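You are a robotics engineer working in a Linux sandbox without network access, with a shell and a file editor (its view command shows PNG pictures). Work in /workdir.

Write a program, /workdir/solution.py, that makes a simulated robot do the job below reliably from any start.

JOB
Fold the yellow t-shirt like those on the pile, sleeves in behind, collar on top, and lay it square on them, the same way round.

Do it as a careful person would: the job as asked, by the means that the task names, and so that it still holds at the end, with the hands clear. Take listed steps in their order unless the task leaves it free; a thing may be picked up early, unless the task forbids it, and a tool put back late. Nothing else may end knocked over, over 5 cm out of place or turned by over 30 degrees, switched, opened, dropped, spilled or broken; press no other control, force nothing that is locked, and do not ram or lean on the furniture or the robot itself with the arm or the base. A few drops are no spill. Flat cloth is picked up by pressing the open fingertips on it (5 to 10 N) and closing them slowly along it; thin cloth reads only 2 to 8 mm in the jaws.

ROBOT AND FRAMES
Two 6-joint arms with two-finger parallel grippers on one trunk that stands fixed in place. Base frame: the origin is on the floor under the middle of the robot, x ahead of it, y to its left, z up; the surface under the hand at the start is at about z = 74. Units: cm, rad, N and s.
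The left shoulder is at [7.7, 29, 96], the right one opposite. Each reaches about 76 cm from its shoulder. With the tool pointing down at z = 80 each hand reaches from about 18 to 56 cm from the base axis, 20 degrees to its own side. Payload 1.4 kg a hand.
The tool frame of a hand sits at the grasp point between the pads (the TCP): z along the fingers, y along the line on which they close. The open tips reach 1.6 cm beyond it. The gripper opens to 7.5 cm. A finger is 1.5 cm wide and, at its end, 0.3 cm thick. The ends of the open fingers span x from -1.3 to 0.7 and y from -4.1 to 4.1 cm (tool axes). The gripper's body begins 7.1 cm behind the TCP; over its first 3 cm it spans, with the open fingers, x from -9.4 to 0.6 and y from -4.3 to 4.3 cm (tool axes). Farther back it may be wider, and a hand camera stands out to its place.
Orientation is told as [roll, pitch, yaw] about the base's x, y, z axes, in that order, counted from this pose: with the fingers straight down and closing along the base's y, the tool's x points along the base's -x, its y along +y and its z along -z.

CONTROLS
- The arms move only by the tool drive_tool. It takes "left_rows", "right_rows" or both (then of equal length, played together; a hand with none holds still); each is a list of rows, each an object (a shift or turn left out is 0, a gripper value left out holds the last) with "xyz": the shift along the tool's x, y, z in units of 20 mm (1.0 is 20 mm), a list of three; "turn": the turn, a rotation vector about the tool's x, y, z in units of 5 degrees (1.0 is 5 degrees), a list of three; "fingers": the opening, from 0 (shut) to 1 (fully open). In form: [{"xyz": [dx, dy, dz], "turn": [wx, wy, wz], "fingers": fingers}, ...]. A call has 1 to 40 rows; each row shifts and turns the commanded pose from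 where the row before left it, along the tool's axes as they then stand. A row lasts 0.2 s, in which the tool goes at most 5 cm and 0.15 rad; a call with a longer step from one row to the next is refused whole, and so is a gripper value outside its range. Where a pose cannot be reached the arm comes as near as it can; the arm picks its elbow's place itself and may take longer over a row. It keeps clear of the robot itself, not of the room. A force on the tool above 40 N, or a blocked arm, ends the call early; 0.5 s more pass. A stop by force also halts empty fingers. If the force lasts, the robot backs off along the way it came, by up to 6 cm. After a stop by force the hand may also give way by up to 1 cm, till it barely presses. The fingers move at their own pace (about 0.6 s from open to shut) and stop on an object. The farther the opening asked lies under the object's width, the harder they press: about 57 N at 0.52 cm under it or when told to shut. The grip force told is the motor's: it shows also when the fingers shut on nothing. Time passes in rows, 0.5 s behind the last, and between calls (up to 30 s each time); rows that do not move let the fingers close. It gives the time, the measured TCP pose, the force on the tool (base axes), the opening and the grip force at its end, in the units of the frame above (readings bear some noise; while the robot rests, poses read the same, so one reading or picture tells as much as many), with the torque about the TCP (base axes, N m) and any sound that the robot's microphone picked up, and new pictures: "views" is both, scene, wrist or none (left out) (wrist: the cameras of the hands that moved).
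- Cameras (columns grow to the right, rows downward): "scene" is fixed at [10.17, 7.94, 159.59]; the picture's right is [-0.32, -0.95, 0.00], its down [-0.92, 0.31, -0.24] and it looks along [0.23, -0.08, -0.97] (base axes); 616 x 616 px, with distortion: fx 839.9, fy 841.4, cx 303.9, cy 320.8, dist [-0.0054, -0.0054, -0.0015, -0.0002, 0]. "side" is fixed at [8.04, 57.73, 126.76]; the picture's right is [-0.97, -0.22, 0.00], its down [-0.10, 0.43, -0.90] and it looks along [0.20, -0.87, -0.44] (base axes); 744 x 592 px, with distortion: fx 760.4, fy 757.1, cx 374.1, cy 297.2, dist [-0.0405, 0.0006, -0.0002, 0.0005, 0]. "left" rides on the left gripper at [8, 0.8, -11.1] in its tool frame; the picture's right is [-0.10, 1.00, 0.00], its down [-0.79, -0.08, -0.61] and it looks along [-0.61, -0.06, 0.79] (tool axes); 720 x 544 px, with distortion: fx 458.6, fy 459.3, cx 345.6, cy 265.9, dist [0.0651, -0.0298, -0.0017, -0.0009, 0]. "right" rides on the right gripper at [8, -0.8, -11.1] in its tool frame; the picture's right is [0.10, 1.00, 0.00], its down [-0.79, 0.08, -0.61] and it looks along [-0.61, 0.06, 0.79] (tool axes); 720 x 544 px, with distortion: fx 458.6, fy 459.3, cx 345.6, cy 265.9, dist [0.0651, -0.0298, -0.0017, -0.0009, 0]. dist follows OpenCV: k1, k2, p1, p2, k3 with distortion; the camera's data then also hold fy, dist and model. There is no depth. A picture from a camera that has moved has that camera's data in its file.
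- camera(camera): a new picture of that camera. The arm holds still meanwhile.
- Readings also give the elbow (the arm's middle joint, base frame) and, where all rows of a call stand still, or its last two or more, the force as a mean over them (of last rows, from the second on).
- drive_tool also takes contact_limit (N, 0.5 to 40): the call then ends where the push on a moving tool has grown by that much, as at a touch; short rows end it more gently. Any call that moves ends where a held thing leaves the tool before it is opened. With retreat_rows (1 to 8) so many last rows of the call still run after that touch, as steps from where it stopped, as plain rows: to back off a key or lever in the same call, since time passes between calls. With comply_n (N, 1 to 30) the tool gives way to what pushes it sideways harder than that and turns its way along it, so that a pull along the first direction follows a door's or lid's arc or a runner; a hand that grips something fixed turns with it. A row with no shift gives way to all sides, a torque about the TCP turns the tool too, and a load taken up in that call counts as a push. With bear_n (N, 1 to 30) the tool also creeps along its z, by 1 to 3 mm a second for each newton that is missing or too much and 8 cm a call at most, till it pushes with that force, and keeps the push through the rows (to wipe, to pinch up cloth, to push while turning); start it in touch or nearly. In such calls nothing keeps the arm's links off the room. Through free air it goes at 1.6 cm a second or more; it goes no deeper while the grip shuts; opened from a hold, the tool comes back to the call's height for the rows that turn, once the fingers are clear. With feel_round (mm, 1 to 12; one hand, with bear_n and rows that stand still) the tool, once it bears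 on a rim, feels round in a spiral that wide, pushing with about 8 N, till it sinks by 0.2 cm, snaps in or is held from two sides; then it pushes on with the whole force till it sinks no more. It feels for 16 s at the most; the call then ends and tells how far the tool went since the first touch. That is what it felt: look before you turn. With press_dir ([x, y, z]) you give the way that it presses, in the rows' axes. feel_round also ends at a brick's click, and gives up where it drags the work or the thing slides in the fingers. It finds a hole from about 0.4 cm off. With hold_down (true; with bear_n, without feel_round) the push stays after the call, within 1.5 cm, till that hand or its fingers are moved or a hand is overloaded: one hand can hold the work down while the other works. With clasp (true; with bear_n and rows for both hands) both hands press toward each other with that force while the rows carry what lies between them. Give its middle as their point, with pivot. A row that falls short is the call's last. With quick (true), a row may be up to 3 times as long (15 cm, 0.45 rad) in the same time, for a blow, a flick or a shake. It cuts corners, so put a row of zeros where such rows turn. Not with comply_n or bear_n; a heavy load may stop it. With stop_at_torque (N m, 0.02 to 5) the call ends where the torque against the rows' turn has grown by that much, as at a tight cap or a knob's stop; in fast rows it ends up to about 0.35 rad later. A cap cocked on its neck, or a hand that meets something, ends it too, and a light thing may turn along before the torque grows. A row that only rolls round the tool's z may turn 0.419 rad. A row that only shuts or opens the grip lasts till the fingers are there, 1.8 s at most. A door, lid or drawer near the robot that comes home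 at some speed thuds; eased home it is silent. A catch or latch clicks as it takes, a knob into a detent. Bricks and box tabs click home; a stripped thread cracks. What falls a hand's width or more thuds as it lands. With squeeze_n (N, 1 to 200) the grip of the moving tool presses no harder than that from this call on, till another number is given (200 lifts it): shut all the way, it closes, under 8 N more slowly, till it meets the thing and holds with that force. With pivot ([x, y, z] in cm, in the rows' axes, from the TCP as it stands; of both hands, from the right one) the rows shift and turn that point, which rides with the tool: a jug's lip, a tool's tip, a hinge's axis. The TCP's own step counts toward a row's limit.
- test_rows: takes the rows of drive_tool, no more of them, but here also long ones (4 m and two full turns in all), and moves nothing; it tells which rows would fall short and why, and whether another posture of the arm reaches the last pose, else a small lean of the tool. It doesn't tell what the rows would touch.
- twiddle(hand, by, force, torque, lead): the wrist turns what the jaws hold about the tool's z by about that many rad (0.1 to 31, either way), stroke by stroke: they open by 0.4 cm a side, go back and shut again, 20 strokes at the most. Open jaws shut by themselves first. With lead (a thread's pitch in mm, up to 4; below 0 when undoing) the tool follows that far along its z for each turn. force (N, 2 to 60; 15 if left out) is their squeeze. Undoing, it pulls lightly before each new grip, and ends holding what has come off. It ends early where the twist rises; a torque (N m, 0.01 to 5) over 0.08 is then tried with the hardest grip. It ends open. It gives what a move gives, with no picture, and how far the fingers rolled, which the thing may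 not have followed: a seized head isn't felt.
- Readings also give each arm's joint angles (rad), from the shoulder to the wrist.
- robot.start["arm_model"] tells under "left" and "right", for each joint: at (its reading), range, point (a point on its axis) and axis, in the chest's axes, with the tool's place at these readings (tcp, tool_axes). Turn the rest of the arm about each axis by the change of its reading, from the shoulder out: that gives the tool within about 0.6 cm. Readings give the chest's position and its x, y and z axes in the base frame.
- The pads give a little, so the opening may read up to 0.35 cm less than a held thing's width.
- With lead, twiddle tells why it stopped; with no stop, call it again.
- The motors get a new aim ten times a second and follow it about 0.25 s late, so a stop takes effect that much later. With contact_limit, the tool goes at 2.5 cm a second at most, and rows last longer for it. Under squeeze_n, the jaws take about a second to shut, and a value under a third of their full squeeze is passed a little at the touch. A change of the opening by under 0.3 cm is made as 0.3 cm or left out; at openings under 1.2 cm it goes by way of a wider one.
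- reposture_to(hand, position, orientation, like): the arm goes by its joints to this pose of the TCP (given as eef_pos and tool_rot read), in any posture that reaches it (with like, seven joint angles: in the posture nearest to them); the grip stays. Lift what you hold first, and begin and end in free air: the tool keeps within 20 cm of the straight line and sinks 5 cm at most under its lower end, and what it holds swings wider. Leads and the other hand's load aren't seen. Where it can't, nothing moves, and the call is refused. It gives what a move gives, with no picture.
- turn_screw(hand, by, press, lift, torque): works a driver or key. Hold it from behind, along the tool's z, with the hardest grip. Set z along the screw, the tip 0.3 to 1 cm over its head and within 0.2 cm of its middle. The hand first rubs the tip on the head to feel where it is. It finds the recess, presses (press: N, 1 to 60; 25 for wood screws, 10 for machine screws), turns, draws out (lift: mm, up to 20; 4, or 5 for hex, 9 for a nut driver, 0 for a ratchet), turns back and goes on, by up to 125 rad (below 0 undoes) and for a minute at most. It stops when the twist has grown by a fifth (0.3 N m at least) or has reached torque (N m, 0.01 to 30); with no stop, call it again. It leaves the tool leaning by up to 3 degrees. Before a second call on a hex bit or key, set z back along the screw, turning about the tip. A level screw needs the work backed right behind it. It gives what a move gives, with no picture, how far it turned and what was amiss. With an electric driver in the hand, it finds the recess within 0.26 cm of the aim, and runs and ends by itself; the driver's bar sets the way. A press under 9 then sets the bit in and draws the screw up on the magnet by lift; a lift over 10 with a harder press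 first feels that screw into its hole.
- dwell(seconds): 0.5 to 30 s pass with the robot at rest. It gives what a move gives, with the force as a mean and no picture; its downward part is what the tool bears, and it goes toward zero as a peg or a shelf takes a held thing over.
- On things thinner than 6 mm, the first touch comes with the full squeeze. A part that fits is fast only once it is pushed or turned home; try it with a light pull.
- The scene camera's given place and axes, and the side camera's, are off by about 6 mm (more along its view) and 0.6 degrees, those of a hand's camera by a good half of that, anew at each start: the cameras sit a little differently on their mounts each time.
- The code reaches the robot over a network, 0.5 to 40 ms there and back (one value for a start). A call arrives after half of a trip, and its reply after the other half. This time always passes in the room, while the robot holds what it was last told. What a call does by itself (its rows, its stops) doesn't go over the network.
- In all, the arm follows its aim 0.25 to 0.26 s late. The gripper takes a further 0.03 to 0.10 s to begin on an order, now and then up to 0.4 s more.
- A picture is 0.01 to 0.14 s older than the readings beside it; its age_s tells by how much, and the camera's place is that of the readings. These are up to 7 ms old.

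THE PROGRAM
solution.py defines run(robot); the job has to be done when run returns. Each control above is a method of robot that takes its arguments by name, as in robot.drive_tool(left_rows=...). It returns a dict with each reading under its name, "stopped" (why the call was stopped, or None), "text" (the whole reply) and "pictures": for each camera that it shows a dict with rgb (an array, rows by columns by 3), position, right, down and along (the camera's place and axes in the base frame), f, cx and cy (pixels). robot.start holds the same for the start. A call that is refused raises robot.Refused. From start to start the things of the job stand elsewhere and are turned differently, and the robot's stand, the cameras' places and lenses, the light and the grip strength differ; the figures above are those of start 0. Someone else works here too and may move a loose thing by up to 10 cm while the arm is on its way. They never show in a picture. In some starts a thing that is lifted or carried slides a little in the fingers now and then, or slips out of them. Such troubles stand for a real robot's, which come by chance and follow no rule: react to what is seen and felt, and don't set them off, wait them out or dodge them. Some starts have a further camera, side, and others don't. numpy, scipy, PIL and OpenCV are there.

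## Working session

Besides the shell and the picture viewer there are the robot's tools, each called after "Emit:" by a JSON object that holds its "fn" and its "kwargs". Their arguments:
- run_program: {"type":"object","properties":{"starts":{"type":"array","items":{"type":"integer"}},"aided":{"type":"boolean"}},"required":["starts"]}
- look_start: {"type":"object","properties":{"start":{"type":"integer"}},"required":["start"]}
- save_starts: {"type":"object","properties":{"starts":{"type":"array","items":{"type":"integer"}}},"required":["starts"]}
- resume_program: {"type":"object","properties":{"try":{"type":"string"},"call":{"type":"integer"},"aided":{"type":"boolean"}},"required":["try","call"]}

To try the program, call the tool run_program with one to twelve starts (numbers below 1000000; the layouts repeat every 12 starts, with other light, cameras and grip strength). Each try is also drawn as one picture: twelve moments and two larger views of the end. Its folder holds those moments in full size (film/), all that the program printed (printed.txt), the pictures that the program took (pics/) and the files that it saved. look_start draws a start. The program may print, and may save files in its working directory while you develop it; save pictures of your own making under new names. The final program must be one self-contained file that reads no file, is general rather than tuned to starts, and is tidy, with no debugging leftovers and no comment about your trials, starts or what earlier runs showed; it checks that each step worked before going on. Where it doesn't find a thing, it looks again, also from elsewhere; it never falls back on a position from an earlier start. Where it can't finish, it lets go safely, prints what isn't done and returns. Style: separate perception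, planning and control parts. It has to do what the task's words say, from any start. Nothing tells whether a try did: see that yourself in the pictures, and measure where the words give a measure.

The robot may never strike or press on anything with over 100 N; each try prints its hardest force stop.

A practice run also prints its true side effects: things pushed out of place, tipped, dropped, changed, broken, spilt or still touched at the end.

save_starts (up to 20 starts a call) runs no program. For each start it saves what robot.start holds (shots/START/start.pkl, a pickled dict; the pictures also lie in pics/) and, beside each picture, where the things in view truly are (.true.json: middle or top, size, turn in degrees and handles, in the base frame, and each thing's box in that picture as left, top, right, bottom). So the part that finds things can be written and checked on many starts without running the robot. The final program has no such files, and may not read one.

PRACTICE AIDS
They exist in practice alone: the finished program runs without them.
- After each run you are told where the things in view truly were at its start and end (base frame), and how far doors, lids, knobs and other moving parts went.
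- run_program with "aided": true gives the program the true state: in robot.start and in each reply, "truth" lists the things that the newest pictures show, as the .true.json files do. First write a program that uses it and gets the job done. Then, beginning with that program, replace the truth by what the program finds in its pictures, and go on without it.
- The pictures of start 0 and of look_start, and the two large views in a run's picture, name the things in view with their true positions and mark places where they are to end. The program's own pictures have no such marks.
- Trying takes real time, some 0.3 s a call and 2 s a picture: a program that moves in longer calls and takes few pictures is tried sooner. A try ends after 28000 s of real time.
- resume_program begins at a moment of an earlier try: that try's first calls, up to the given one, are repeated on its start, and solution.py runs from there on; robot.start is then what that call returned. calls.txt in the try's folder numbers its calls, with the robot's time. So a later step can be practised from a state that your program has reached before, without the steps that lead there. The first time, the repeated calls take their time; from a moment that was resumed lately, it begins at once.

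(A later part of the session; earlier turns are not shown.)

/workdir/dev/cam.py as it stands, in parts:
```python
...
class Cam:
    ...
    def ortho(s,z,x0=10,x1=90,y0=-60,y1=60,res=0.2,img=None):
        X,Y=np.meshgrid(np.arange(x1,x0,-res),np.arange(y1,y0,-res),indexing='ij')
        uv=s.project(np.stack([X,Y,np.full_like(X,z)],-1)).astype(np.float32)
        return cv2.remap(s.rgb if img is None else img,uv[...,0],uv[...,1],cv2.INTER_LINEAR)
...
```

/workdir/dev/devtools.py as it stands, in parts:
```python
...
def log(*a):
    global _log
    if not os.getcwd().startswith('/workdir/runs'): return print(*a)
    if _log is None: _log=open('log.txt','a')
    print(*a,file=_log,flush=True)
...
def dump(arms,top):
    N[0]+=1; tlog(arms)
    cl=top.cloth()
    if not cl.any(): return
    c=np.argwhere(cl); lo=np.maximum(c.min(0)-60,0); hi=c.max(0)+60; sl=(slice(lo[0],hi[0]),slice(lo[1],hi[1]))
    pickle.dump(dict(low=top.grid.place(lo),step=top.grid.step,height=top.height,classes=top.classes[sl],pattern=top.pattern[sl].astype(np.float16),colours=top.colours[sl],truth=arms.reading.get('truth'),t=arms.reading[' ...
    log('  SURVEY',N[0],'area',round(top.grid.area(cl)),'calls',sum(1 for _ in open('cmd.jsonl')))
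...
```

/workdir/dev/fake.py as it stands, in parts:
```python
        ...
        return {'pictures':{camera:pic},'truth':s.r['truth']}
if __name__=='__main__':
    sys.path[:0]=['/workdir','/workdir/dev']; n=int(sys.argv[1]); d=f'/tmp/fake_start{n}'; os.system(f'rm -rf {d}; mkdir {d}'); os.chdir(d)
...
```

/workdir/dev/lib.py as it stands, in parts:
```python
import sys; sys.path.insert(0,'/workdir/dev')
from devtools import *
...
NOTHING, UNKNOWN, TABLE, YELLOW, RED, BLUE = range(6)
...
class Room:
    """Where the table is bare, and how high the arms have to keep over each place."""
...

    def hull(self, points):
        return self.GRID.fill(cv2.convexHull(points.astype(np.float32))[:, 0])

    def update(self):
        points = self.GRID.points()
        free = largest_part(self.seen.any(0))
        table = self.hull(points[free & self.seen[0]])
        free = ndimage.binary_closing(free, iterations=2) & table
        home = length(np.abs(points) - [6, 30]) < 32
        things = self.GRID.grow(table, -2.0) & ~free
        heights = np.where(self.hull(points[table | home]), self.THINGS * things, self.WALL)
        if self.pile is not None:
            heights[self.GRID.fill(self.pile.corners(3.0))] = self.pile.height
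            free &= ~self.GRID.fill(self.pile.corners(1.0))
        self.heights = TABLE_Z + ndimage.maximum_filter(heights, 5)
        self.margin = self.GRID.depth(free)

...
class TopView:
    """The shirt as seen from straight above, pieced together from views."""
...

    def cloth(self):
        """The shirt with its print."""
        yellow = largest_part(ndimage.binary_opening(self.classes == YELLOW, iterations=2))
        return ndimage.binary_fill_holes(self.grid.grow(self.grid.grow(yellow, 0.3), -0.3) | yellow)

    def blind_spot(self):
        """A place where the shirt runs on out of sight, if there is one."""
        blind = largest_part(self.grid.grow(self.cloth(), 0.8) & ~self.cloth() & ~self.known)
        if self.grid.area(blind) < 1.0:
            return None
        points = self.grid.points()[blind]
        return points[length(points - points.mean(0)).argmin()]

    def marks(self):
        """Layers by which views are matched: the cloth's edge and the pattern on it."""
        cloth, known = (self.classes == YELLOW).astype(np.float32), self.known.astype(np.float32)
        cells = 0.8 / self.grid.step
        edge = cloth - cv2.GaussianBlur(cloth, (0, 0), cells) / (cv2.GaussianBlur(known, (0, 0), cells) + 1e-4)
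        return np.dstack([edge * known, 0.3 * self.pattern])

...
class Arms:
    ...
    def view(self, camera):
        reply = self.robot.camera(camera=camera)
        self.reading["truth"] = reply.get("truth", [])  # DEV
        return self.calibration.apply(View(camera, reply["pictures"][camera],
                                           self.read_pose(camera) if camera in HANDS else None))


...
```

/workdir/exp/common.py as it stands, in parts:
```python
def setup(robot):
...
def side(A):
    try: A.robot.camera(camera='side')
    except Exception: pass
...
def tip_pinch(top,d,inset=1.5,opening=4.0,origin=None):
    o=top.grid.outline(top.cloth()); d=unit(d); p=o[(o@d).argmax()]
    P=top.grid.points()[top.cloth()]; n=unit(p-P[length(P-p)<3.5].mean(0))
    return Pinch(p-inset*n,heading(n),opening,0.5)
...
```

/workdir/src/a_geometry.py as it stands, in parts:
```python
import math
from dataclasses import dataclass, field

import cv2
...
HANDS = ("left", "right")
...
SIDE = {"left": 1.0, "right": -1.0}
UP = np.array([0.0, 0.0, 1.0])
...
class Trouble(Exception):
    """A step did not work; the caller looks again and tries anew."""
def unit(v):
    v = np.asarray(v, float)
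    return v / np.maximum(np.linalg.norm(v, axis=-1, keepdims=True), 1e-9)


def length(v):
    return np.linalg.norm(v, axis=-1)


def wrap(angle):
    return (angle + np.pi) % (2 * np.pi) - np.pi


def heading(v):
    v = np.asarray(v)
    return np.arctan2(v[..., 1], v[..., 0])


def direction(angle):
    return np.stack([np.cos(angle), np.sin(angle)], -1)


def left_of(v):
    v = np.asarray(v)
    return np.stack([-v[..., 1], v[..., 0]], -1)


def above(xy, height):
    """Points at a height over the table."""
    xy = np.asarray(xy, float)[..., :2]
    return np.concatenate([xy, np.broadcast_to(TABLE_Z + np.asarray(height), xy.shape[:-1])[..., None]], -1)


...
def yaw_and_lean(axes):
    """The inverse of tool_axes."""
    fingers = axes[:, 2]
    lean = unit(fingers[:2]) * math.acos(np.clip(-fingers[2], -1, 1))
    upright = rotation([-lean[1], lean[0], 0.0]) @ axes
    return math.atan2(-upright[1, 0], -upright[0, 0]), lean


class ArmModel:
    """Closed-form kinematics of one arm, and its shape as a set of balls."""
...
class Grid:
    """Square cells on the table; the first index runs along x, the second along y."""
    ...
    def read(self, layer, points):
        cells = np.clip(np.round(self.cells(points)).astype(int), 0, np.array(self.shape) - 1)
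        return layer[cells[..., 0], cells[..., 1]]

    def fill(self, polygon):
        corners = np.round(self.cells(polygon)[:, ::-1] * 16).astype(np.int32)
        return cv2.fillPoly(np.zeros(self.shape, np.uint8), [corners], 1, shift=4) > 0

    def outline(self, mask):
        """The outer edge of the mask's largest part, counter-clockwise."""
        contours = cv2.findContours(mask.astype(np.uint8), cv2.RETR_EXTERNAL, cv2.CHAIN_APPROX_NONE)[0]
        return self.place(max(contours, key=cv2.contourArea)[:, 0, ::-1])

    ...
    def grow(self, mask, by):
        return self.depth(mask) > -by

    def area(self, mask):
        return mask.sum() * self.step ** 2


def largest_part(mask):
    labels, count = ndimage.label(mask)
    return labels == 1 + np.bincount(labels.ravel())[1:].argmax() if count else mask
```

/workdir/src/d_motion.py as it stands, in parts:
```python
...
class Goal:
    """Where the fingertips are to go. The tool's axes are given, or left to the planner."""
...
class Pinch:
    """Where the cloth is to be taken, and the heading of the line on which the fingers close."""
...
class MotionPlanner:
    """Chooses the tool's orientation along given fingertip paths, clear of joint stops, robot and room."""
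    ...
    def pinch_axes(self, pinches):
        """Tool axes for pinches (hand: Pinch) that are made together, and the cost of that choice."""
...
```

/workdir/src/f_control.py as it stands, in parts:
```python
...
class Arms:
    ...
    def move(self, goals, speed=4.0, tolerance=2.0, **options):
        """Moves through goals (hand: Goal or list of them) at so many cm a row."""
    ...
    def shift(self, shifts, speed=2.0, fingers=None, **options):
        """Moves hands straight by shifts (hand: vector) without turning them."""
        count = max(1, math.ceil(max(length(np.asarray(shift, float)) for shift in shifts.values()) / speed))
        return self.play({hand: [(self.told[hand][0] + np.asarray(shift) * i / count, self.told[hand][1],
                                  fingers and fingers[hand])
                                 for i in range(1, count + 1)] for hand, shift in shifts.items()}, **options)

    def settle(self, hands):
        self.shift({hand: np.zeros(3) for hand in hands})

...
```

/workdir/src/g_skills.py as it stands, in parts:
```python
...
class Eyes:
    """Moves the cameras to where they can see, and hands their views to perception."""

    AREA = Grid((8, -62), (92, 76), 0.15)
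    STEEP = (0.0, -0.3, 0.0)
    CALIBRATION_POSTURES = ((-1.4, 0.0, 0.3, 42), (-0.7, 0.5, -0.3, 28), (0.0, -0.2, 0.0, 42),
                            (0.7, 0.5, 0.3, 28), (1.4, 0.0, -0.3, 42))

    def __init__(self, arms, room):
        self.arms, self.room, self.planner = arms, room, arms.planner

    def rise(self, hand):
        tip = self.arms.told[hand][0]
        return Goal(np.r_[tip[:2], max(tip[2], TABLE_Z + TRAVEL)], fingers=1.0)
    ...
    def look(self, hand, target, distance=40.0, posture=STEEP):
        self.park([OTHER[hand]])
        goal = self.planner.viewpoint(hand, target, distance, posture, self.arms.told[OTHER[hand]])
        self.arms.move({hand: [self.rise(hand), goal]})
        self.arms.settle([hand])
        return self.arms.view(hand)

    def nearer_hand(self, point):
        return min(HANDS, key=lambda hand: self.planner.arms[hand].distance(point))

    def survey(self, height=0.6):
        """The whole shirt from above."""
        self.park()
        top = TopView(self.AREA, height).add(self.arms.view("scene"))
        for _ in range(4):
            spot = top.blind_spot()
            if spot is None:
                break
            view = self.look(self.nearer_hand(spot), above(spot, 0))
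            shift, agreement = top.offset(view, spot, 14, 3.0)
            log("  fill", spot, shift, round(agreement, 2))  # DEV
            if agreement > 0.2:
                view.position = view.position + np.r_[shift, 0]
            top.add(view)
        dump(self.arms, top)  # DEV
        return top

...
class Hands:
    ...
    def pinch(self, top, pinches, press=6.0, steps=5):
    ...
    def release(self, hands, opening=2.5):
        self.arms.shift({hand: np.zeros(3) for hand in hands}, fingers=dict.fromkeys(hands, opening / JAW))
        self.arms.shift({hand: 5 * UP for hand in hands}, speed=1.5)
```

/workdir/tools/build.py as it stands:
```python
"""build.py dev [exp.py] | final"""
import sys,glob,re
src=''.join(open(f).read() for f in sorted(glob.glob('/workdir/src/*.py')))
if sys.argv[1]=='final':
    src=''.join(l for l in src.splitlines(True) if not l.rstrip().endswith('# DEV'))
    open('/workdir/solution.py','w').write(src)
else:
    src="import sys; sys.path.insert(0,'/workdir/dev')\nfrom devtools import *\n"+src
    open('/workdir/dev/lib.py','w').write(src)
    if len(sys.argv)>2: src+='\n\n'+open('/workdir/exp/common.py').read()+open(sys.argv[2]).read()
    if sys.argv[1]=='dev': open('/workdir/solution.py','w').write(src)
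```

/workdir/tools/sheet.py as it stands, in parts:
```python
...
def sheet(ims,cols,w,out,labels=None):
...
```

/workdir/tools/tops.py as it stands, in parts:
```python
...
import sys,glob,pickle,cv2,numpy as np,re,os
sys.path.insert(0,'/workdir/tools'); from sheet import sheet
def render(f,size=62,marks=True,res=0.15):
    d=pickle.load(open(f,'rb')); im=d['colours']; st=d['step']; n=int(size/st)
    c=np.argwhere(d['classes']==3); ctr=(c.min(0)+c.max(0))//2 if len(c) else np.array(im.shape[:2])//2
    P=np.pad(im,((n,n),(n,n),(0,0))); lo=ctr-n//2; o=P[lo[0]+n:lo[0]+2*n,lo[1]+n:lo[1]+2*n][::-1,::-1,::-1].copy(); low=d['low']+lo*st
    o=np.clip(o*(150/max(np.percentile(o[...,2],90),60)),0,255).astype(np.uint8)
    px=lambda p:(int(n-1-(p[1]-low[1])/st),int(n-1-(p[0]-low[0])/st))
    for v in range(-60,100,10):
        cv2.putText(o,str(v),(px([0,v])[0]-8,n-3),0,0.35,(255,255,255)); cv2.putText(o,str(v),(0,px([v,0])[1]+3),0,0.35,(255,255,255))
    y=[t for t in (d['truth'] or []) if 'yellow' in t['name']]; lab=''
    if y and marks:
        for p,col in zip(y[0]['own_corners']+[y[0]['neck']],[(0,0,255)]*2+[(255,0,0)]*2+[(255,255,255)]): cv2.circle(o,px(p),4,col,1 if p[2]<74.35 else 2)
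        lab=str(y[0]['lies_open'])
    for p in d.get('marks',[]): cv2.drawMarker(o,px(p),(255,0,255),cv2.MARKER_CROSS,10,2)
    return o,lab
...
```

View /workdir/v/a.jpg

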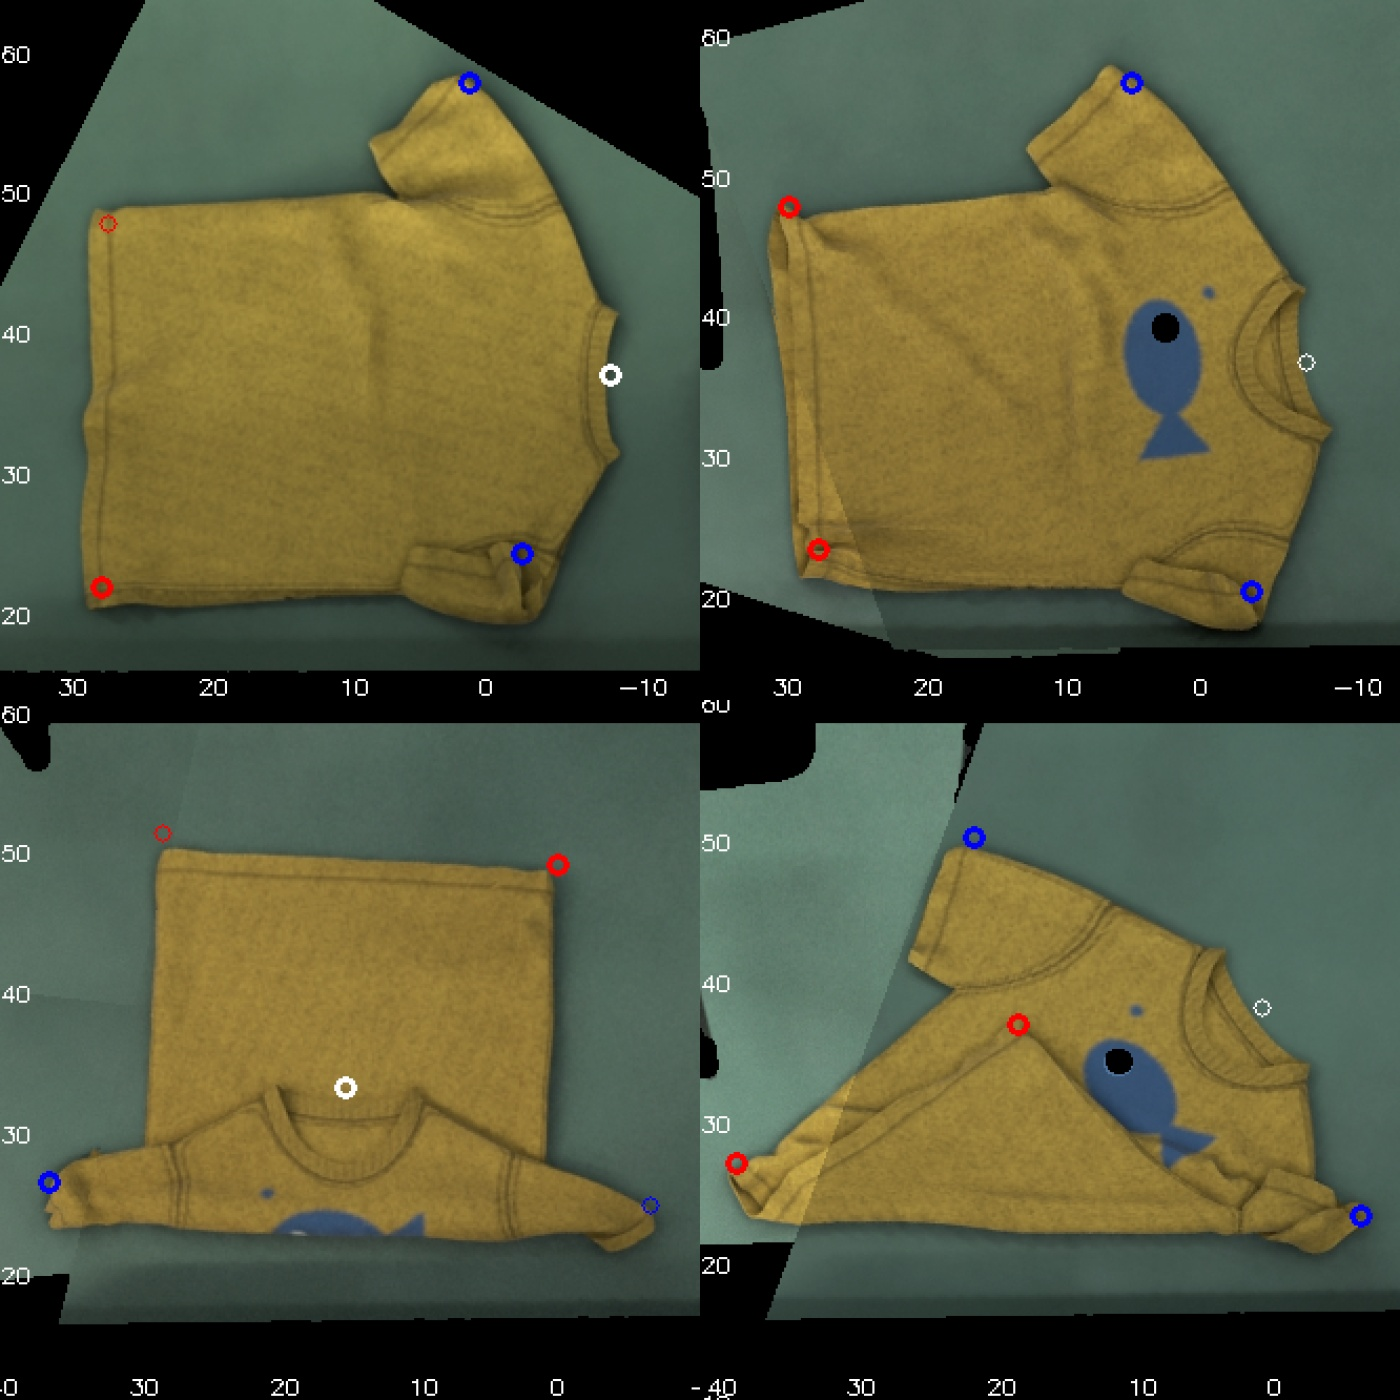

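```bash
cd /workdir; cat > src/c2_shirt.py <<'E'


# ======================================================================================
# Perception: how the shirt lies
# ======================================================================================

def resample(polygon, count):
    closed = np.vstack([polygon, polygon[:1]])
    along = np.r_[0, np.cumsum(length(np.diff(closed, axis=0)))]
    steps = np.linspace(0, along[-1], count, endpoint=False)
    return np.stack([np.interp(steps, along, coordinate) for coordinate in closed.T], -1)


class Shirt:
    """The flat t-shirt: u runs from the hem to the collar, v to the side."""

    HEM, ARMPIT, CUFF, SHOULDER, COLLAR = np.array([(0, 14.1), (21, 14.1), (26.5, 22.4), (33.4, 12.9), (37.7, 5.1)])
    HALF = np.array([HEM, ARMPIT, (19.6, 17.5), CUFF, SHOULDER, (36.6, 6.0), COLLAR, (36.7, 2.0)])
    OUTLINE = np.vstack([HALF, HALF[::-1] * [1, -1]])
    MIDDLE, CHEST = np.array([(19.0, 0), (27.0, 0)])
    GRID = Grid((-45, -65), (85, 65), 0.25)
    DEPTH = GRID.depth(GRID.fill(OUTLINE))
    EDGE = resample(OUTLINE, 110)


@dataclass
class Layout:
    """The shirt's pose on the table, and its folds in their order.

    A fold is a line in the shirt's frame: the heading of its normal, and its distance from the shirt's middle."""
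    middle: np.ndarray
    turn: float
    folds: np.ndarray
    misfit: float = 0.0

    @property
    def axis(self):
        return direction(self.turn)

    def to_table(self, points):
        offset = np.asarray(points) - Shirt.MIDDLE
        return self.middle + offset[..., :1] * self.axis + offset[..., 1:] * left_of(self.axis)

    def to_shirt(self, points):
        return Shirt.MIDDLE + (np.asarray(points) - self.middle) @ np.array([self.axis, left_of(self.axis)]).T

    @staticmethod
    def beyond(fold, points):
        return (points - Shirt.MIDDLE) @ direction(fold[0]) - fold[1]

    def place(self, points):
        """Where points of the shirt lie on the table."""
        for fold in self.folds:
            points = points - 2 * np.maximum(self.beyond(fold, points), 0)[..., None] * direction(fold[0])
        return self.to_table(points)

    def depth(self, points):
        """How far inside the folded shirt's outline points on the table lie."""
        def inside(local, folds):
            if not len(folds):
                return Shirt.GRID.sample(Shirt.DEPTH, local)
            beyond = self.beyond(folds[-1], local)
            mirrored = local - 2 * beyond[..., None] * direction(folds[-1][0])
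            return np.minimum(np.maximum(inside(local, folds[:-1]), inside(mirrored, folds[:-1])), -beyond)
        return inside(self.to_shirt(points), self.folds)

    def fitted(self, top):
        """The nearest layout that matches the outline in a top view."""
        def layout(values):
            return Layout(values[:2], values[2], values[3:].reshape(-1, 2))

        def misses(values):
            trial = layout(values)
            return np.r_[trial.depth(top.edge), np.minimum(top.grid.sample(top.depth, trial.place(Shirt.EDGE)), 0)]

        first = np.r_[self.middle, self.turn, np.ravel(self.folds)]
        scale = np.r_[1, 1, 0.05, np.tile([0.05, 1], len(self.folds))]
        result = optimize.least_squares(misses, first, x_scale=scale, loss="soft_l1", f_scale=0.7, max_nfev=25)
        found = layout(result.x)
        found.misfit = math.sqrt(2 * result.cost / len(top.edge))
        return found


class Recogniser:
    """Explains the shirt's outline as that of a shirt that lies flat or is folded over once."""

    PATCH = Grid((-33, -33), (33, 33), 1.0)
    TURNS = np.radians(np.arange(0, 360, 10))

    def __init__(self):
        self.folds = [np.zeros((0, 2))] + [np.array([[angle, offset]]) for offset in (1.5, 5, 8.5, 12, 15.5)
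                                           for angle in np.radians(np.arange(0, 360, 15))]
        points, self.centres, shapes = self.PATCH.points().reshape(-1, 2), [], []
        for folds in self.folds:
            layout = Layout(np.zeros(2), 0.0, folds)
            self.centres.append(points[layout.depth(points) > 0].mean(0))
            shapes.append(layout.depth(points + self.centres[-1]) > 0)
        self.shapes = np.array(shapes, np.float32)

    def layout(self, top):
        points = self.PATCH.points().reshape(-1, 2)
        frames = [np.array([direction(turn), left_of(direction(turn))]) for turn in self.TURNS]
        seen = np.array([top.grid.read(top.cloth, top.centre + points @ frame) for frame in frames], np.float32)
        common = seen @ self.shapes.T
        overlap = common / (seen.sum(1)[:, None] + self.shapes.sum(1) - common)
        picks = [np.unravel_index(index, overlap.shape) for index in (-overlap).argsort(None)[:14]]
        picks.append((overlap[:, 0].argmax(), 0))
        layouts = [Layout(top.centre - self.centres[j] @ frames[i], self.TURNS[i], self.folds[j]).fitted(top)
                   for i, j in picks]
        return min(layouts, key=lambda layout: layout.misfit + 0.1 * len(layout.folds) + self.stray_print(layout, top))

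    @staticmethod
    def stray_print(layout, top):
        """A penalty where the print shows far from the chest."""
        if top.print_at is None:
            return 0.0
        return 0.1 * max(0.0, length(layout.place(Shirt.CHEST) - top.print_at) - 5)
E
python3 - <<'E'
import re
p='/workdir/src/a_geometry.py'; s=open(p).read()
s=s.replace('''    def fill(self, polygon):''','''    def sample(self, layer, points):
        """Like read, but between the cells too."""
        cells = self.cells(points)
        values = ndimage.map_coordinates(layer, cells.reshape(-1, 2).T, order=1, mode="nearest", output=float)
        return values.reshape(cells.shape[:-1])

    def fill(self, polygon):''')
s=s.replace("from dataclasses import dataclass, field\n","from dataclasses import dataclass, replace\nfrom functools import cached_property\n")
open(p,'w').write(s)
p='/workdir/src/c1_scene.py'; s=open(p).read()
a=s.index("    def cloth(self):"); b=s.index("    def marks(self):")
s=s[:a]+'''    def shirt_mask(self):
        """The shirt with its print."""
        yellow = largest_part(ndimage.binary_opening(self.classes == YELLOW, iterations=2))
        printed = ndimage.binary_propagation(self.grid.grow(yellow, 0.3) & (self.classes == BLUE), mask=self.classes == BLUE)
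        if yellow.any():
            yellow |= printed & self.grid.hull(self.grid.outline(yellow))
        return ndimage.binary_fill_holes(self.grid.grow(self.grid.grow(yellow, 0.3), -0.3) | yellow)

    def blind_spots(self):
        """Places where the shirt runs on out of sight, the widest gap first."""
        cloth = self.shirt_mask()
        labels, count = ndimage.label(self.grid.grow(cloth, 0.8) & ~cloth & ~self.known)
        parts = sorted((np.argwhere(labels == label + 1) for label in range(count)), key=len, reverse=True)
        return [self.grid.place(part[length(part - part.mean(0)).argmin()])
                for part in parts if len(part) * self.grid.step ** 2 > 1.0]

    def finish(self):
        """Measures the shirt, once all views are in."""
        self.cloth = self.shirt_mask()
        if self.grid.area(self.cloth) < 60:
            raise Trouble("the shirt is not in sight")
        self.area, self.depth = self.grid.area(self.cloth), self.grid.depth(self.cloth)
        self.outline = self.grid.outline(self.cloth)
        self.edge = resample(self.outline, 130)
        self.points = self.grid.place(np.argwhere(self.cloth))
        self.centre = self.points.mean(0)
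        printed = np.argwhere((self.depth > 0.4) & (self.classes == BLUE))
        self.print_at = self.grid.place(printed.mean(0)) if len(printed) * self.grid.step ** 2 > 3 else None
        return self

'''+s[b:]
s=s.replace('''    def hull(self, points):
        return self.GRID.fill(cv2.convexHull(points.astype(np.float32))[:, 0])

''','').replace("self.hull(","self.GRID.hull(")
open(p,'w').write(s)
p='/workdir/src/a_geometry.py'; s=open(p).read()
s=s.replace('''    def outline(self, mask):''','''    def hull(self, points):
        return self.fill(cv2.convexHull(points.astype(np.float32))[:, 0])

    def outline(self, mask):''')
open(p,'w').write(s)
E
cat > dev/fit_test.py <<'E'
import sys,glob,pickle,time; sys.path[:0]=['/workdir/dev','/workdir/tools']
from lib import *; from sheet import sheet; from tops import render
def load(f):
    d=pickle.load(open(f,'rb')); t=TopView(Grid(d['low'],d['low']+np.array(d['classes'].shape)*d['step'],d['step']),d['height']); t.classes=d['classes']; t.pattern=d['pattern'].astype(np.float32); t.colours=d['colours']; return t.finish(),d
def draw(t,polys,pts=(),size=60):
    st=t.grid.step; n=int(size/st); lo=np.round(t.grid.cells((t.points.min(0)+t.points.max(0))/2)).astype(int)-n//2
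    o=np.pad(t.colours,((n,n),(n,n),(0,0)))[lo[0]+n:lo[0]+2*n,lo[1]+n:lo[1]+2*n][::-1,::-1,::-1].copy(); low=t.grid.place(lo)
    o=np.clip(o*(150/max(np.percentile(o[...,2],90),60)),0,255).astype(np.uint8)
    px=lambda p:np.int32(n-1-(np.asarray(p)[...,:2]-low)[...,::-1]/st)
    for P in polys: cv2.polylines(o,[np.ascontiguousarray(px(P))],True,(255,255,255),1,cv2.LINE_AA)
    for p,c in pts: cv2.circle(o,tuple(map(int,px(p))),5,c,2)
    return o
if __name__=='__main__':
    t0=time.time(); R=Recogniser(); print(time.time()-t0); T=[];L=[]
    for f in sorted(sum((glob.glob(a) for a in sys.argv[1:]),[])):
        t,d=load(f)
        if t.area<float(os.environ.get('A',560)): continue
        t0=time.time(); l=R.layout(t); y=[q for q in d['truth'] or [] if 'yellow' in q['name']]
        T.append(draw(t,[l.place(resample(Shirt.OUTLINE,300))],[(p,(0,0,255) if i<2 else (255,0,0)) for i,p in enumerate(y[0]['own_corners'])] if y else [])); L.append(f"{f.split('start')[1][:-4].replace('/top',':')} {l.misfit:.2f} {t.area:.0f} {'F' if t.print_at is not None else ''}")
    print(time.time()-t0); sheet(T,7,260,'/workdir/v/a.jpg',L)
E
python3 tools/build.py lib; python3 dev/fit_test.py 'runs/019_start*/top*.pkl'
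```

```text
0.2047419548034668
0.3734562397003174
```

View /workdir/v/a.jpg

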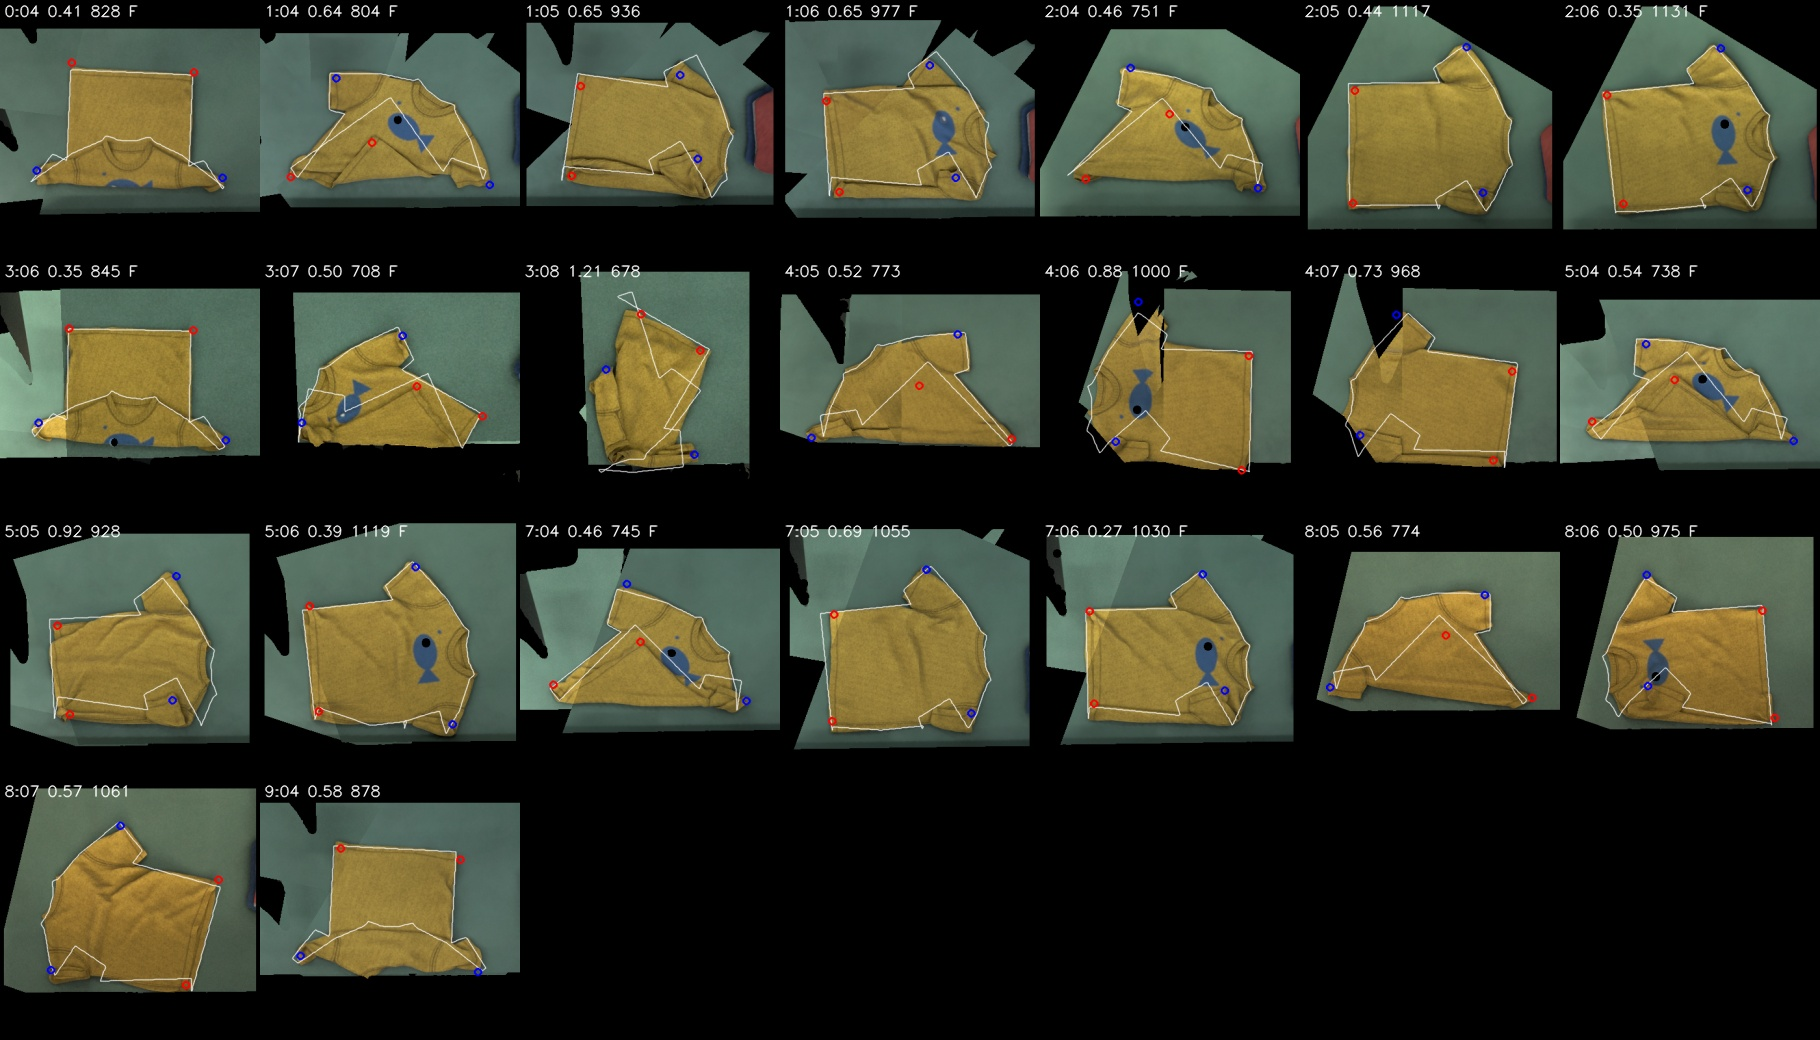

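```bash
cd /workdir; cat > /tmp/m.py <<'E'
import sys,pickle,cv2,numpy as np; sys.path[:0]=['dev','tools']; from cam import Cam; from sheet import sheet
T=[];L=[]
for n in range(12):
    W=None
    for s in range(n,60,12):
        S=pickle.load(open(f'shots/{s}/start.pkl','rb'))
        for k,p in S['pictures'].items():
            im=Cam(p).ortho(74,0,100,-70,70,0.3); hsv=cv2.cvtColor(im,cv2.COLOR_RGB2HSV); ok=(hsv[...,1]>45)&(hsv[...,2]>30)
            if W is None: W=im*0
            W[(W.max(-1)==0)]=im[(W.max(-1)==0)]//2; W[ok]=im[ok]
    W=W[...,::-1].copy(); px=lambda x,y:(int((70-y)/.3),int((100-x)/.3))
    for y in(30,-30):
        for r in(48,66): cv2.circle(W,px(6,y),int(r/.3),(255,255,255),1)
    for v in range(-60,100,20): cv2.putText(W,str(v),px(1,v),0,0.4,(0,255,255)); cv2.putText(W,str(v),px(v,70),0,0.4,(0,255,255))
    T.append(W);L.append(str(n))
sheet(T,4,466,'v/a.jpg',L)
E
python3 /tmp/m.py
```

```text
(no output)
```

View /workdir/v/a.jpg

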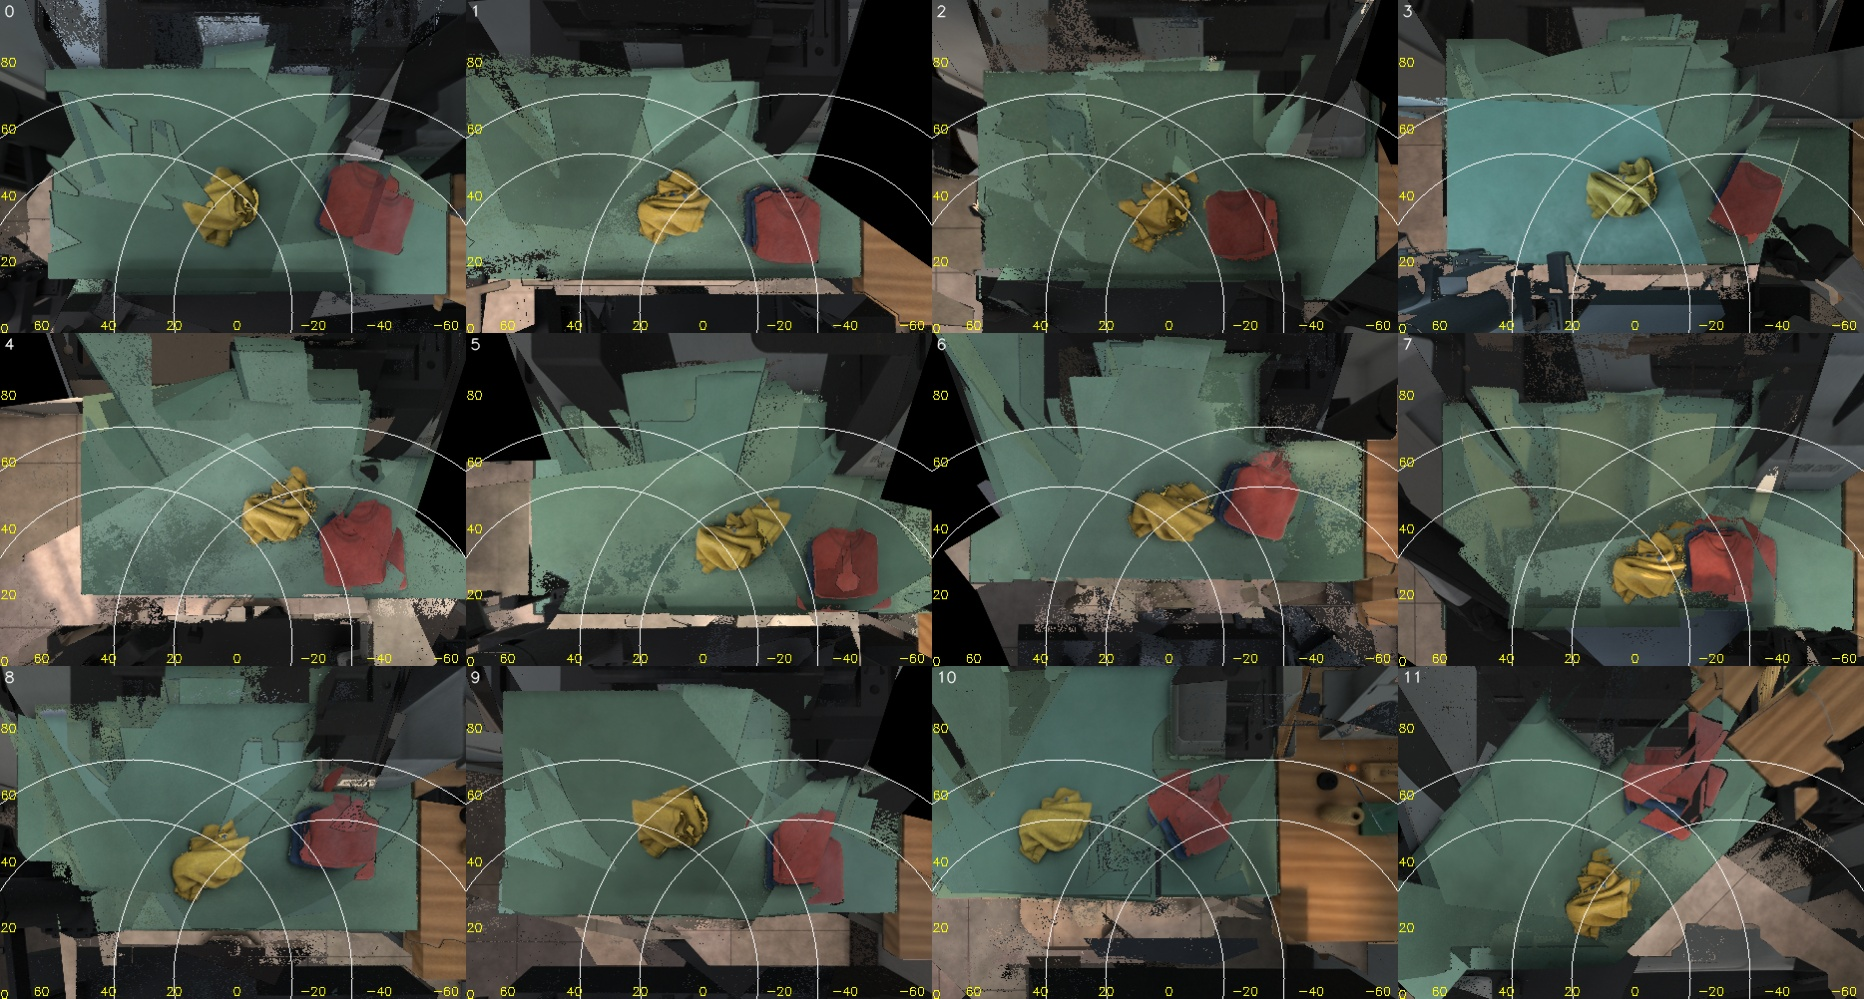

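```bash
cd /workdir; cat > /tmp/m.py <<'E'
import sys,pickle; sys.path[:0]=['dev','tools']; from lib import *
S=pickle.load(open('shots/2/start.pkl','rb')); models={h:ArmModel(S,h) for h in HANDS}; room=Room(); room.seen=pickle.load(open('runs/019_start2/state.pkl','rb'))['seen']; room.update(); pl=MotionPlanner(models,room)
for ang in (0,30,60,90):
 for gap in (13,15):
  for y in (-6,2,12,22,30):
    o=''
    for sw in (0,1):
        d=direction(np.radians(ang))*gap/2; c=np.array([42,y]); P=[c+d,c-d][::1-2*sw]
        pin={h:Pinch(p,np.radians(ang+90)) for h,p in zip(HANDS,P)}; ax,cost=pl.pinch_axes(pin)
        o+=f" | {cost:6.2f} "+' '.join(f"{np.degrees(yaw_and_lean(ax[h])[0]):4.0f}/{np.degrees(length(yaw_and_lean(ax[h])[1])):2.0f}" for h in HANDS)
    print(ang,gap,y,o)
E
python3 /tmp/m.py
```

```text
0 13 -6  |   1.59  -40/18  149/24 |   1.04 -161/24   29/12
0 13 2  |   1.14  -33/ 6  157/18 |   1.28 -153/18   37/12
0 13 12  |   1.06  -33/12  165/24 |   2.91  -21/36  105/48
0 13 22  |   1.03  -31/ 6   20/36 |   3.50  -25/42   71/48
0 13 30  |   1.75  -20/ 6   44/48 |  32.24  -20/36   55/48
0 15 -6  |   1.52   20/36  150/24 |   0.94 -162/18   29/12
0 15 2  |   1.00  -23/18  158/24 |   1.15 -154/24   26/18
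0 15 12  |   0.75   18/ 6  166/24 |   2.08  -32/36   54/30
0 15 22  |   0.92  -30/ 6   21/30 |   2.46  -26/36   50/48
0 15 30  |   1.38  -10/ 0   35/48 |  28.84  -30/36   54/48
30 13 -6  |   1.05   62/18   24/30 |   1.65   18/36   83/12
30 13 2  |   0.60   39/12   33/36 |   1.23 -156/24   70/18
30 13 12  |   0.45   30/18   32/30 |   1.71 -145/24   77/36
30 13 22  |   0.44   43/18   28/24 |  18.00 -130/24   63/48
30 13 30  |   0.60   24/ 6   32/42 |  47.72    4/36   67/48
30 15 -6  |   0.97   63/18   24/24 |   1.59   17/30   83/18
30 15 2  |   0.58   40/ 6   34/36 |   0.93 -137/18   60/24
30 15 12  |   0.33   31/12   22/24 |   1.43 -146/24   67/36
30 15 22  |   0.29   34/12   29/24 |  25.32 -132/24   63/48
30 15 30  |   0.50   25/ 6   42/36 |  53.93    3/30   66/48
60 13 -6  |   1.31   52/24    9/ 0 |   3.49  -42/48  117/ 6
60 13 2  |   0.61   50/24   49/24 |   4.88 -146/18  114/48
60 13 12  |   0.52   53/18   58/30 |  14.52 -136/24  100/48
60 13 22  |   0.53   47/18   55/30 |  21.90 -103/24   36/48
60 13 30  |   0.50   58/12   59/36 |  58.84 -100/24   39/48
60 15 -6  |   0.99   53/18   18/ 6 |   3.12  -63/48  117/ 6
60 15 2  |   0.53   52/18   48/24 |   4.88 -147/18  104/36
60 15 12  |   0.46   54/12   58/30 |  13.99   63/24    1/48
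60 15 22  |   0.42   58/12   65/30 |  26.53 -104/18   36/48
60 15 30  |   0.47   59/ 6   59/36 |  63.94   49/36   59/48
90 13 -6  |   0.74   71/24   86/ 6 |  12.51  -20/48  130/12
90 13 2  |   0.61   79/24   85/ 6 |  12.29   46/ 0  147/12
90 13 12  |   0.54   82/24   85/12 |   6.39 -124/ 6   -7/48
90 13 22  |   0.60   98/18   82/24 |   1.99  -82/24   48/48
90 13 30  |   0.73   90/ 6   86/42 |  37.46  -90/24   52/48
90 15 -6  |   0.65   72/18   85/ 6 |  13.14  -50/48  131/ 6
90 15 2  |   0.52   80/18   84/ 6 |   2.07   65/ 6  148/24
90 15 12  |   0.46   84/18   84/12 |   3.62 -125/ 6    4/48
90 15 22  |   0.46   89/12   91/24 |   5.98  -73/24   59/48
90 15 30  |   0.73   92/ 0   86/42 |  40.94  -82/24   52/48
```

```bash
cd /workdir; python3 - <<'E'
p='/workdir/src/g_skills.py'; s=open(p).read()
s=s.replace('''        for _ in range(4):
            spot = top.blind_spot()
            if spot is None:
                break
            view = self.look(self.nearer_hand(spot), above(spot, 0))
''','''        for posture in self.FILL_POSTURES:
            spots = top.blind_spots()
            if not spots:
                break
            spot = spots[0]
            view = self.look(self.nearer_hand(spot), above(spot, 0), posture=posture)
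''').replace('''        dump(self.arms, top)  # DEV
''','''        top.finish()
        dump(self.arms, top)  # DEV
''').replace('''    CALIBRATION_POSTURES''','''    FILL_POSTURES = (STEEP, (1.2, -0.1, 0.25), (-1.2, -0.1, -0.25), STEEP)
    CALIBRATION_POSTURES''',1)
open(p,'w').write(s)
p='/workdir/dev/devtools.py'; s=open(p).read(); s=s.replace("top.cloth()","top.cloth"); open(p,'w').write(s)
p='/workdir/exp/common.py'; s=open(p).read(); s=s.replace("top.cloth()","top.cloth"); 
s+='''
def corner(top,layout,point,inward,inset=1.5,opening=4.0,radius=5.0):
    p=layout.place(point); out=unit(layout.place(point+0.5*inward)-layout.place(point+1.5*inward))
    o=top.outline; near=length(o-p)<max(radius,length(o-p).min()+1); o=o[near]; q=o[(o@out-0.15*length(o-p)).argmax()]
    return Pinch(q-inset*out,heading(out),opening,0.3)
HEM_IN=unit([1,-1]); CUFF_IN=unit([-0.16,-0.99])
def side_pinches(A,top,lay,s,**k):
    m=np.array([1,s]); P=[corner(top,lay,Shirt.HEM*m,HEM_IN*m,**k),corner(top,lay,Shirt.CUFF*m,CUFF_IN*m,**k)]
    opts=[dict(zip(H,P)) for H in (HANDS,HANDS[::-1])]
    return min(opts,key=lambda o:A.planner.pinch_axes(o)[1])
def yaws(A,H): return {h:yaw_and_lean(A.told[h][1])[0] for h in H}
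def follow(A,lay,ways,yaw,**k):
    A.move({h:[Goal(above(lay.to_table(p[:2]),p[2]),yaw=yaw[h]) for p in np.array(w,float)] for h,w in ways.items()},**k)
def arc(p,q,rise,z0,z1,n=6):
    t=np.linspace(0,np.pi,n+1)[1:]; f=(1-np.cos(t))/2
    return np.c_[np.asarray(p)+f[:,None]*(np.asarray(q)-p),z0+(z1-z0)*f+rise*np.sin(t)]
'''
open(p,'w').write(s)
E
cat > exp/e3.py <<'E'
def side_lay(A,Hd,top,lay,xf,yc,W=8.6,fold=True,extra=4):
    s=max((1,-1),key=lambda s:lay.place(Shirt.CUFF*[1,s])[0]); pin=side_pinches(A,top,lay,s); hem,cuff=pin
    Hd.pinch(top,pin); yaw=yaws(A,pin)
    turn=np.pi/2*SIDE[cuff]; new=Layout(np.array([xf+W,yc]),turn,np.zeros((0,2))); s=SIDE[cuff]
    P={hem:np.array([1.1,13.0*s]),cuff:np.array([26.5,20.9*s])}
    tw=wrap(turn-lay.turn); yaw={h:y+tw for h,y in yaw.items()}
    A.shift({h:4*UP for h in pin})
    far=-s*(22.4+extra)
    follow(A,new,{h:[(p[0],far*0.85,abs(p[1])+26),(p[0],far,abs(p[1])+25)] for h,p in P.items()},yaw); A.settle(pin); side(A)
    follow(A,new,{h:[(p[0],far,abs(p[1])+22),(p[0],p[1]-3*s,2.5),(p[0],p[1],1.5)] for h,p in P.items()},yaw,speed=3); side(A); A.view('scene')
    if fold:
        follow(A,new,{h:arc(p,(p[0],2*W*s-p[1]+0.5*s),0.6*(abs(p[1])-W),1.5,1.8) for h,p in P.items()},yaw,speed=2.5)
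    Hd.release(pin)
def far_fold(A,Hd,top,lay,W=8.6):
    s=max((1,-1),key=lambda s:lay.place(Shirt.CUFF*[1,s])[0]); pin=side_pinches(A,top,lay,s,opening=3.5)
    Hd.pinch(top,pin); yaw=yaws(A,pin); P={h:lay.to_shirt(p.place) for h,p in pin.items()}; log(P)
    follow(A,lay,{h:arc(p,(p[0],2*W*s-p[1]+0.5*s),0.6*(abs(p[1])-W),1.0,1.8+(p[0]>10)) for h,p in P.items()},yaw,speed=2.5); Hd.release(pin)
def main(robot):
    A,E,Hd,room=setup(robot); R=Recogniser()
    top=E.survey(); lay=R.layout(top); log(lay)
    side_lay(A,Hd,top,lay,32,12)
    top=E.survey(); lay=R.layout(top); log(lay)
    far_fold(A,Hd,top,lay)
    top=E.survey(); side(A)
E
python3 tools/build.py dev exp/e3.py; cat dev/devtools.py | grep -n "def resume" -A3 | head -3; python3 dev/fake.py 2 2>&1 | tail -12 | cut -c1-200
```

```text
33:def resume(arms):
34-    H=('left','right'); found=None
35-    if arms.reading['time_s']>0:
t=94.4 (0s) r:[46.2 1.4 76.8] e[ 0. -0. -0.] 0.0d F[-0. -0. 0.] w3.5 l:[37.2 10.8 76.8] e[ 0. -0. -0.] 0.0d F[-1. 1. 1.] w3.5  
t=98.5 (0s) r:[46.2 1.4 74.2] e[ 0. -0. 0.] 0.0d F[-0. -0. 0.] w0.3  
t=102.6 (0s) l:[37.2 10.8 74.2] e[ 0. -0. 0.] 0.0d F[-1. 1. 1.] w0.3  
{'right': array([ 11.6, -12.4]), 'left': array([ 23.2, -17.9])}
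  violation 0.08
t=106.3 (0s) r:[43.5 -5.3 76.8] e[0. 0. 0.] 0.0d F[-0. -0. 0.] w0.3 l:[30.7 -6.2 76.8] e[0. 0. 0.] 0.0d F[-1. 1. 1.] w0.3  
t=107.0 (0s) r:[43.5 -5.3 76.8] e[0. 0. 0.] 0.0d F[-0. -0. 0.] w2.5 l:[30.7 -6.2 76.8] e[0. 0. 0.] 0.0d F[-1. 1. 1.] w2.5  
t=108.3 (0s) r:[43.5 -5.3 81.8] e[-0. 0. -0.] 0.0d F[-0. -0. 0.] w2.5 l:[30.7 -6.2 81.8] e[0. 0. 0.] 0.0d F[-1. 1. 1.] w2.5  
t=113.2 (0s) l:[ 28. 44. 100.] e[ 0. 0. -0.] 0.0d F[-1. 1. 1.] w7.5 r:[ 28. -44. 100.] e[-0. 0. 0.] 0.0d F[-0. -0. 0.] w7.5  
  T [[32.2, -4.2, 75.7], [31.8, -1.0, 74.1], [37.6, -1.3, 74.1], [29.4, 10.5, 74.1]] [39.8, 3.7, 74.4] 0.23 80.1
  SURVEY 3 area 291 calls 50
done 15.755289077758789
```

Emit:
{"fn": "resume_program", "kwargs": {"try": "019_start2", "call": 120, "aided": true}}

```text
start 2: the program ran to its end; ended at 243 s after 1 calls; force stops 0; side effects: none; picture: runs/020_start2/film.png
truly, at the start (base frame, cm): yellow t-shirt middle [36.7, 1.5, 76.2], its own corners (two of the hem, then the upper outer ends) [[32.2, -4.2, 75.7], [31.8, -1.0, 74.1], [37.6, -1.3, 74.1], [29.4, 10.5, 74.1]], the middle of its top edge [39.8, 3.7, 74.4], 23% lying open; folded red t-shirt middle [31.5, -24.2, 79.1], turned -86.0 degrees; folded white t-shirt middle [31.4, -24.6, 77.0], turned -85.0 degrees; folded blue t-shirt middle [32.0, -24.2, 75.0], turned -88.0 degrees
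truly, at the end (base frame, cm): yellow t-shirt middle [36.0, 10.4, 74.4], its own corners (two of the hem, then the upper outer ends) [[46.9, 31.2, 74.2], [21.9, 27.5, 75.2], [25.0, -1.1, 75.1], [57.7, 5.0, 74.4]], the middle of its top edge [37.3, -6.6, 74.2], 90% lying open; folded red t-shirt middle [31.5, -24.2, 79.1], turned -86.0 degrees; folded white t-shirt middle [31.4, -24.6, 77.0], turned -85.0 degrees; folded blue t-shirt middle [32.0, -24.2, 75.0], turned -88.0 degrees; clothes basket middle [63.8, -46.5, 78.2], turned -90.0 degrees
EXC
```

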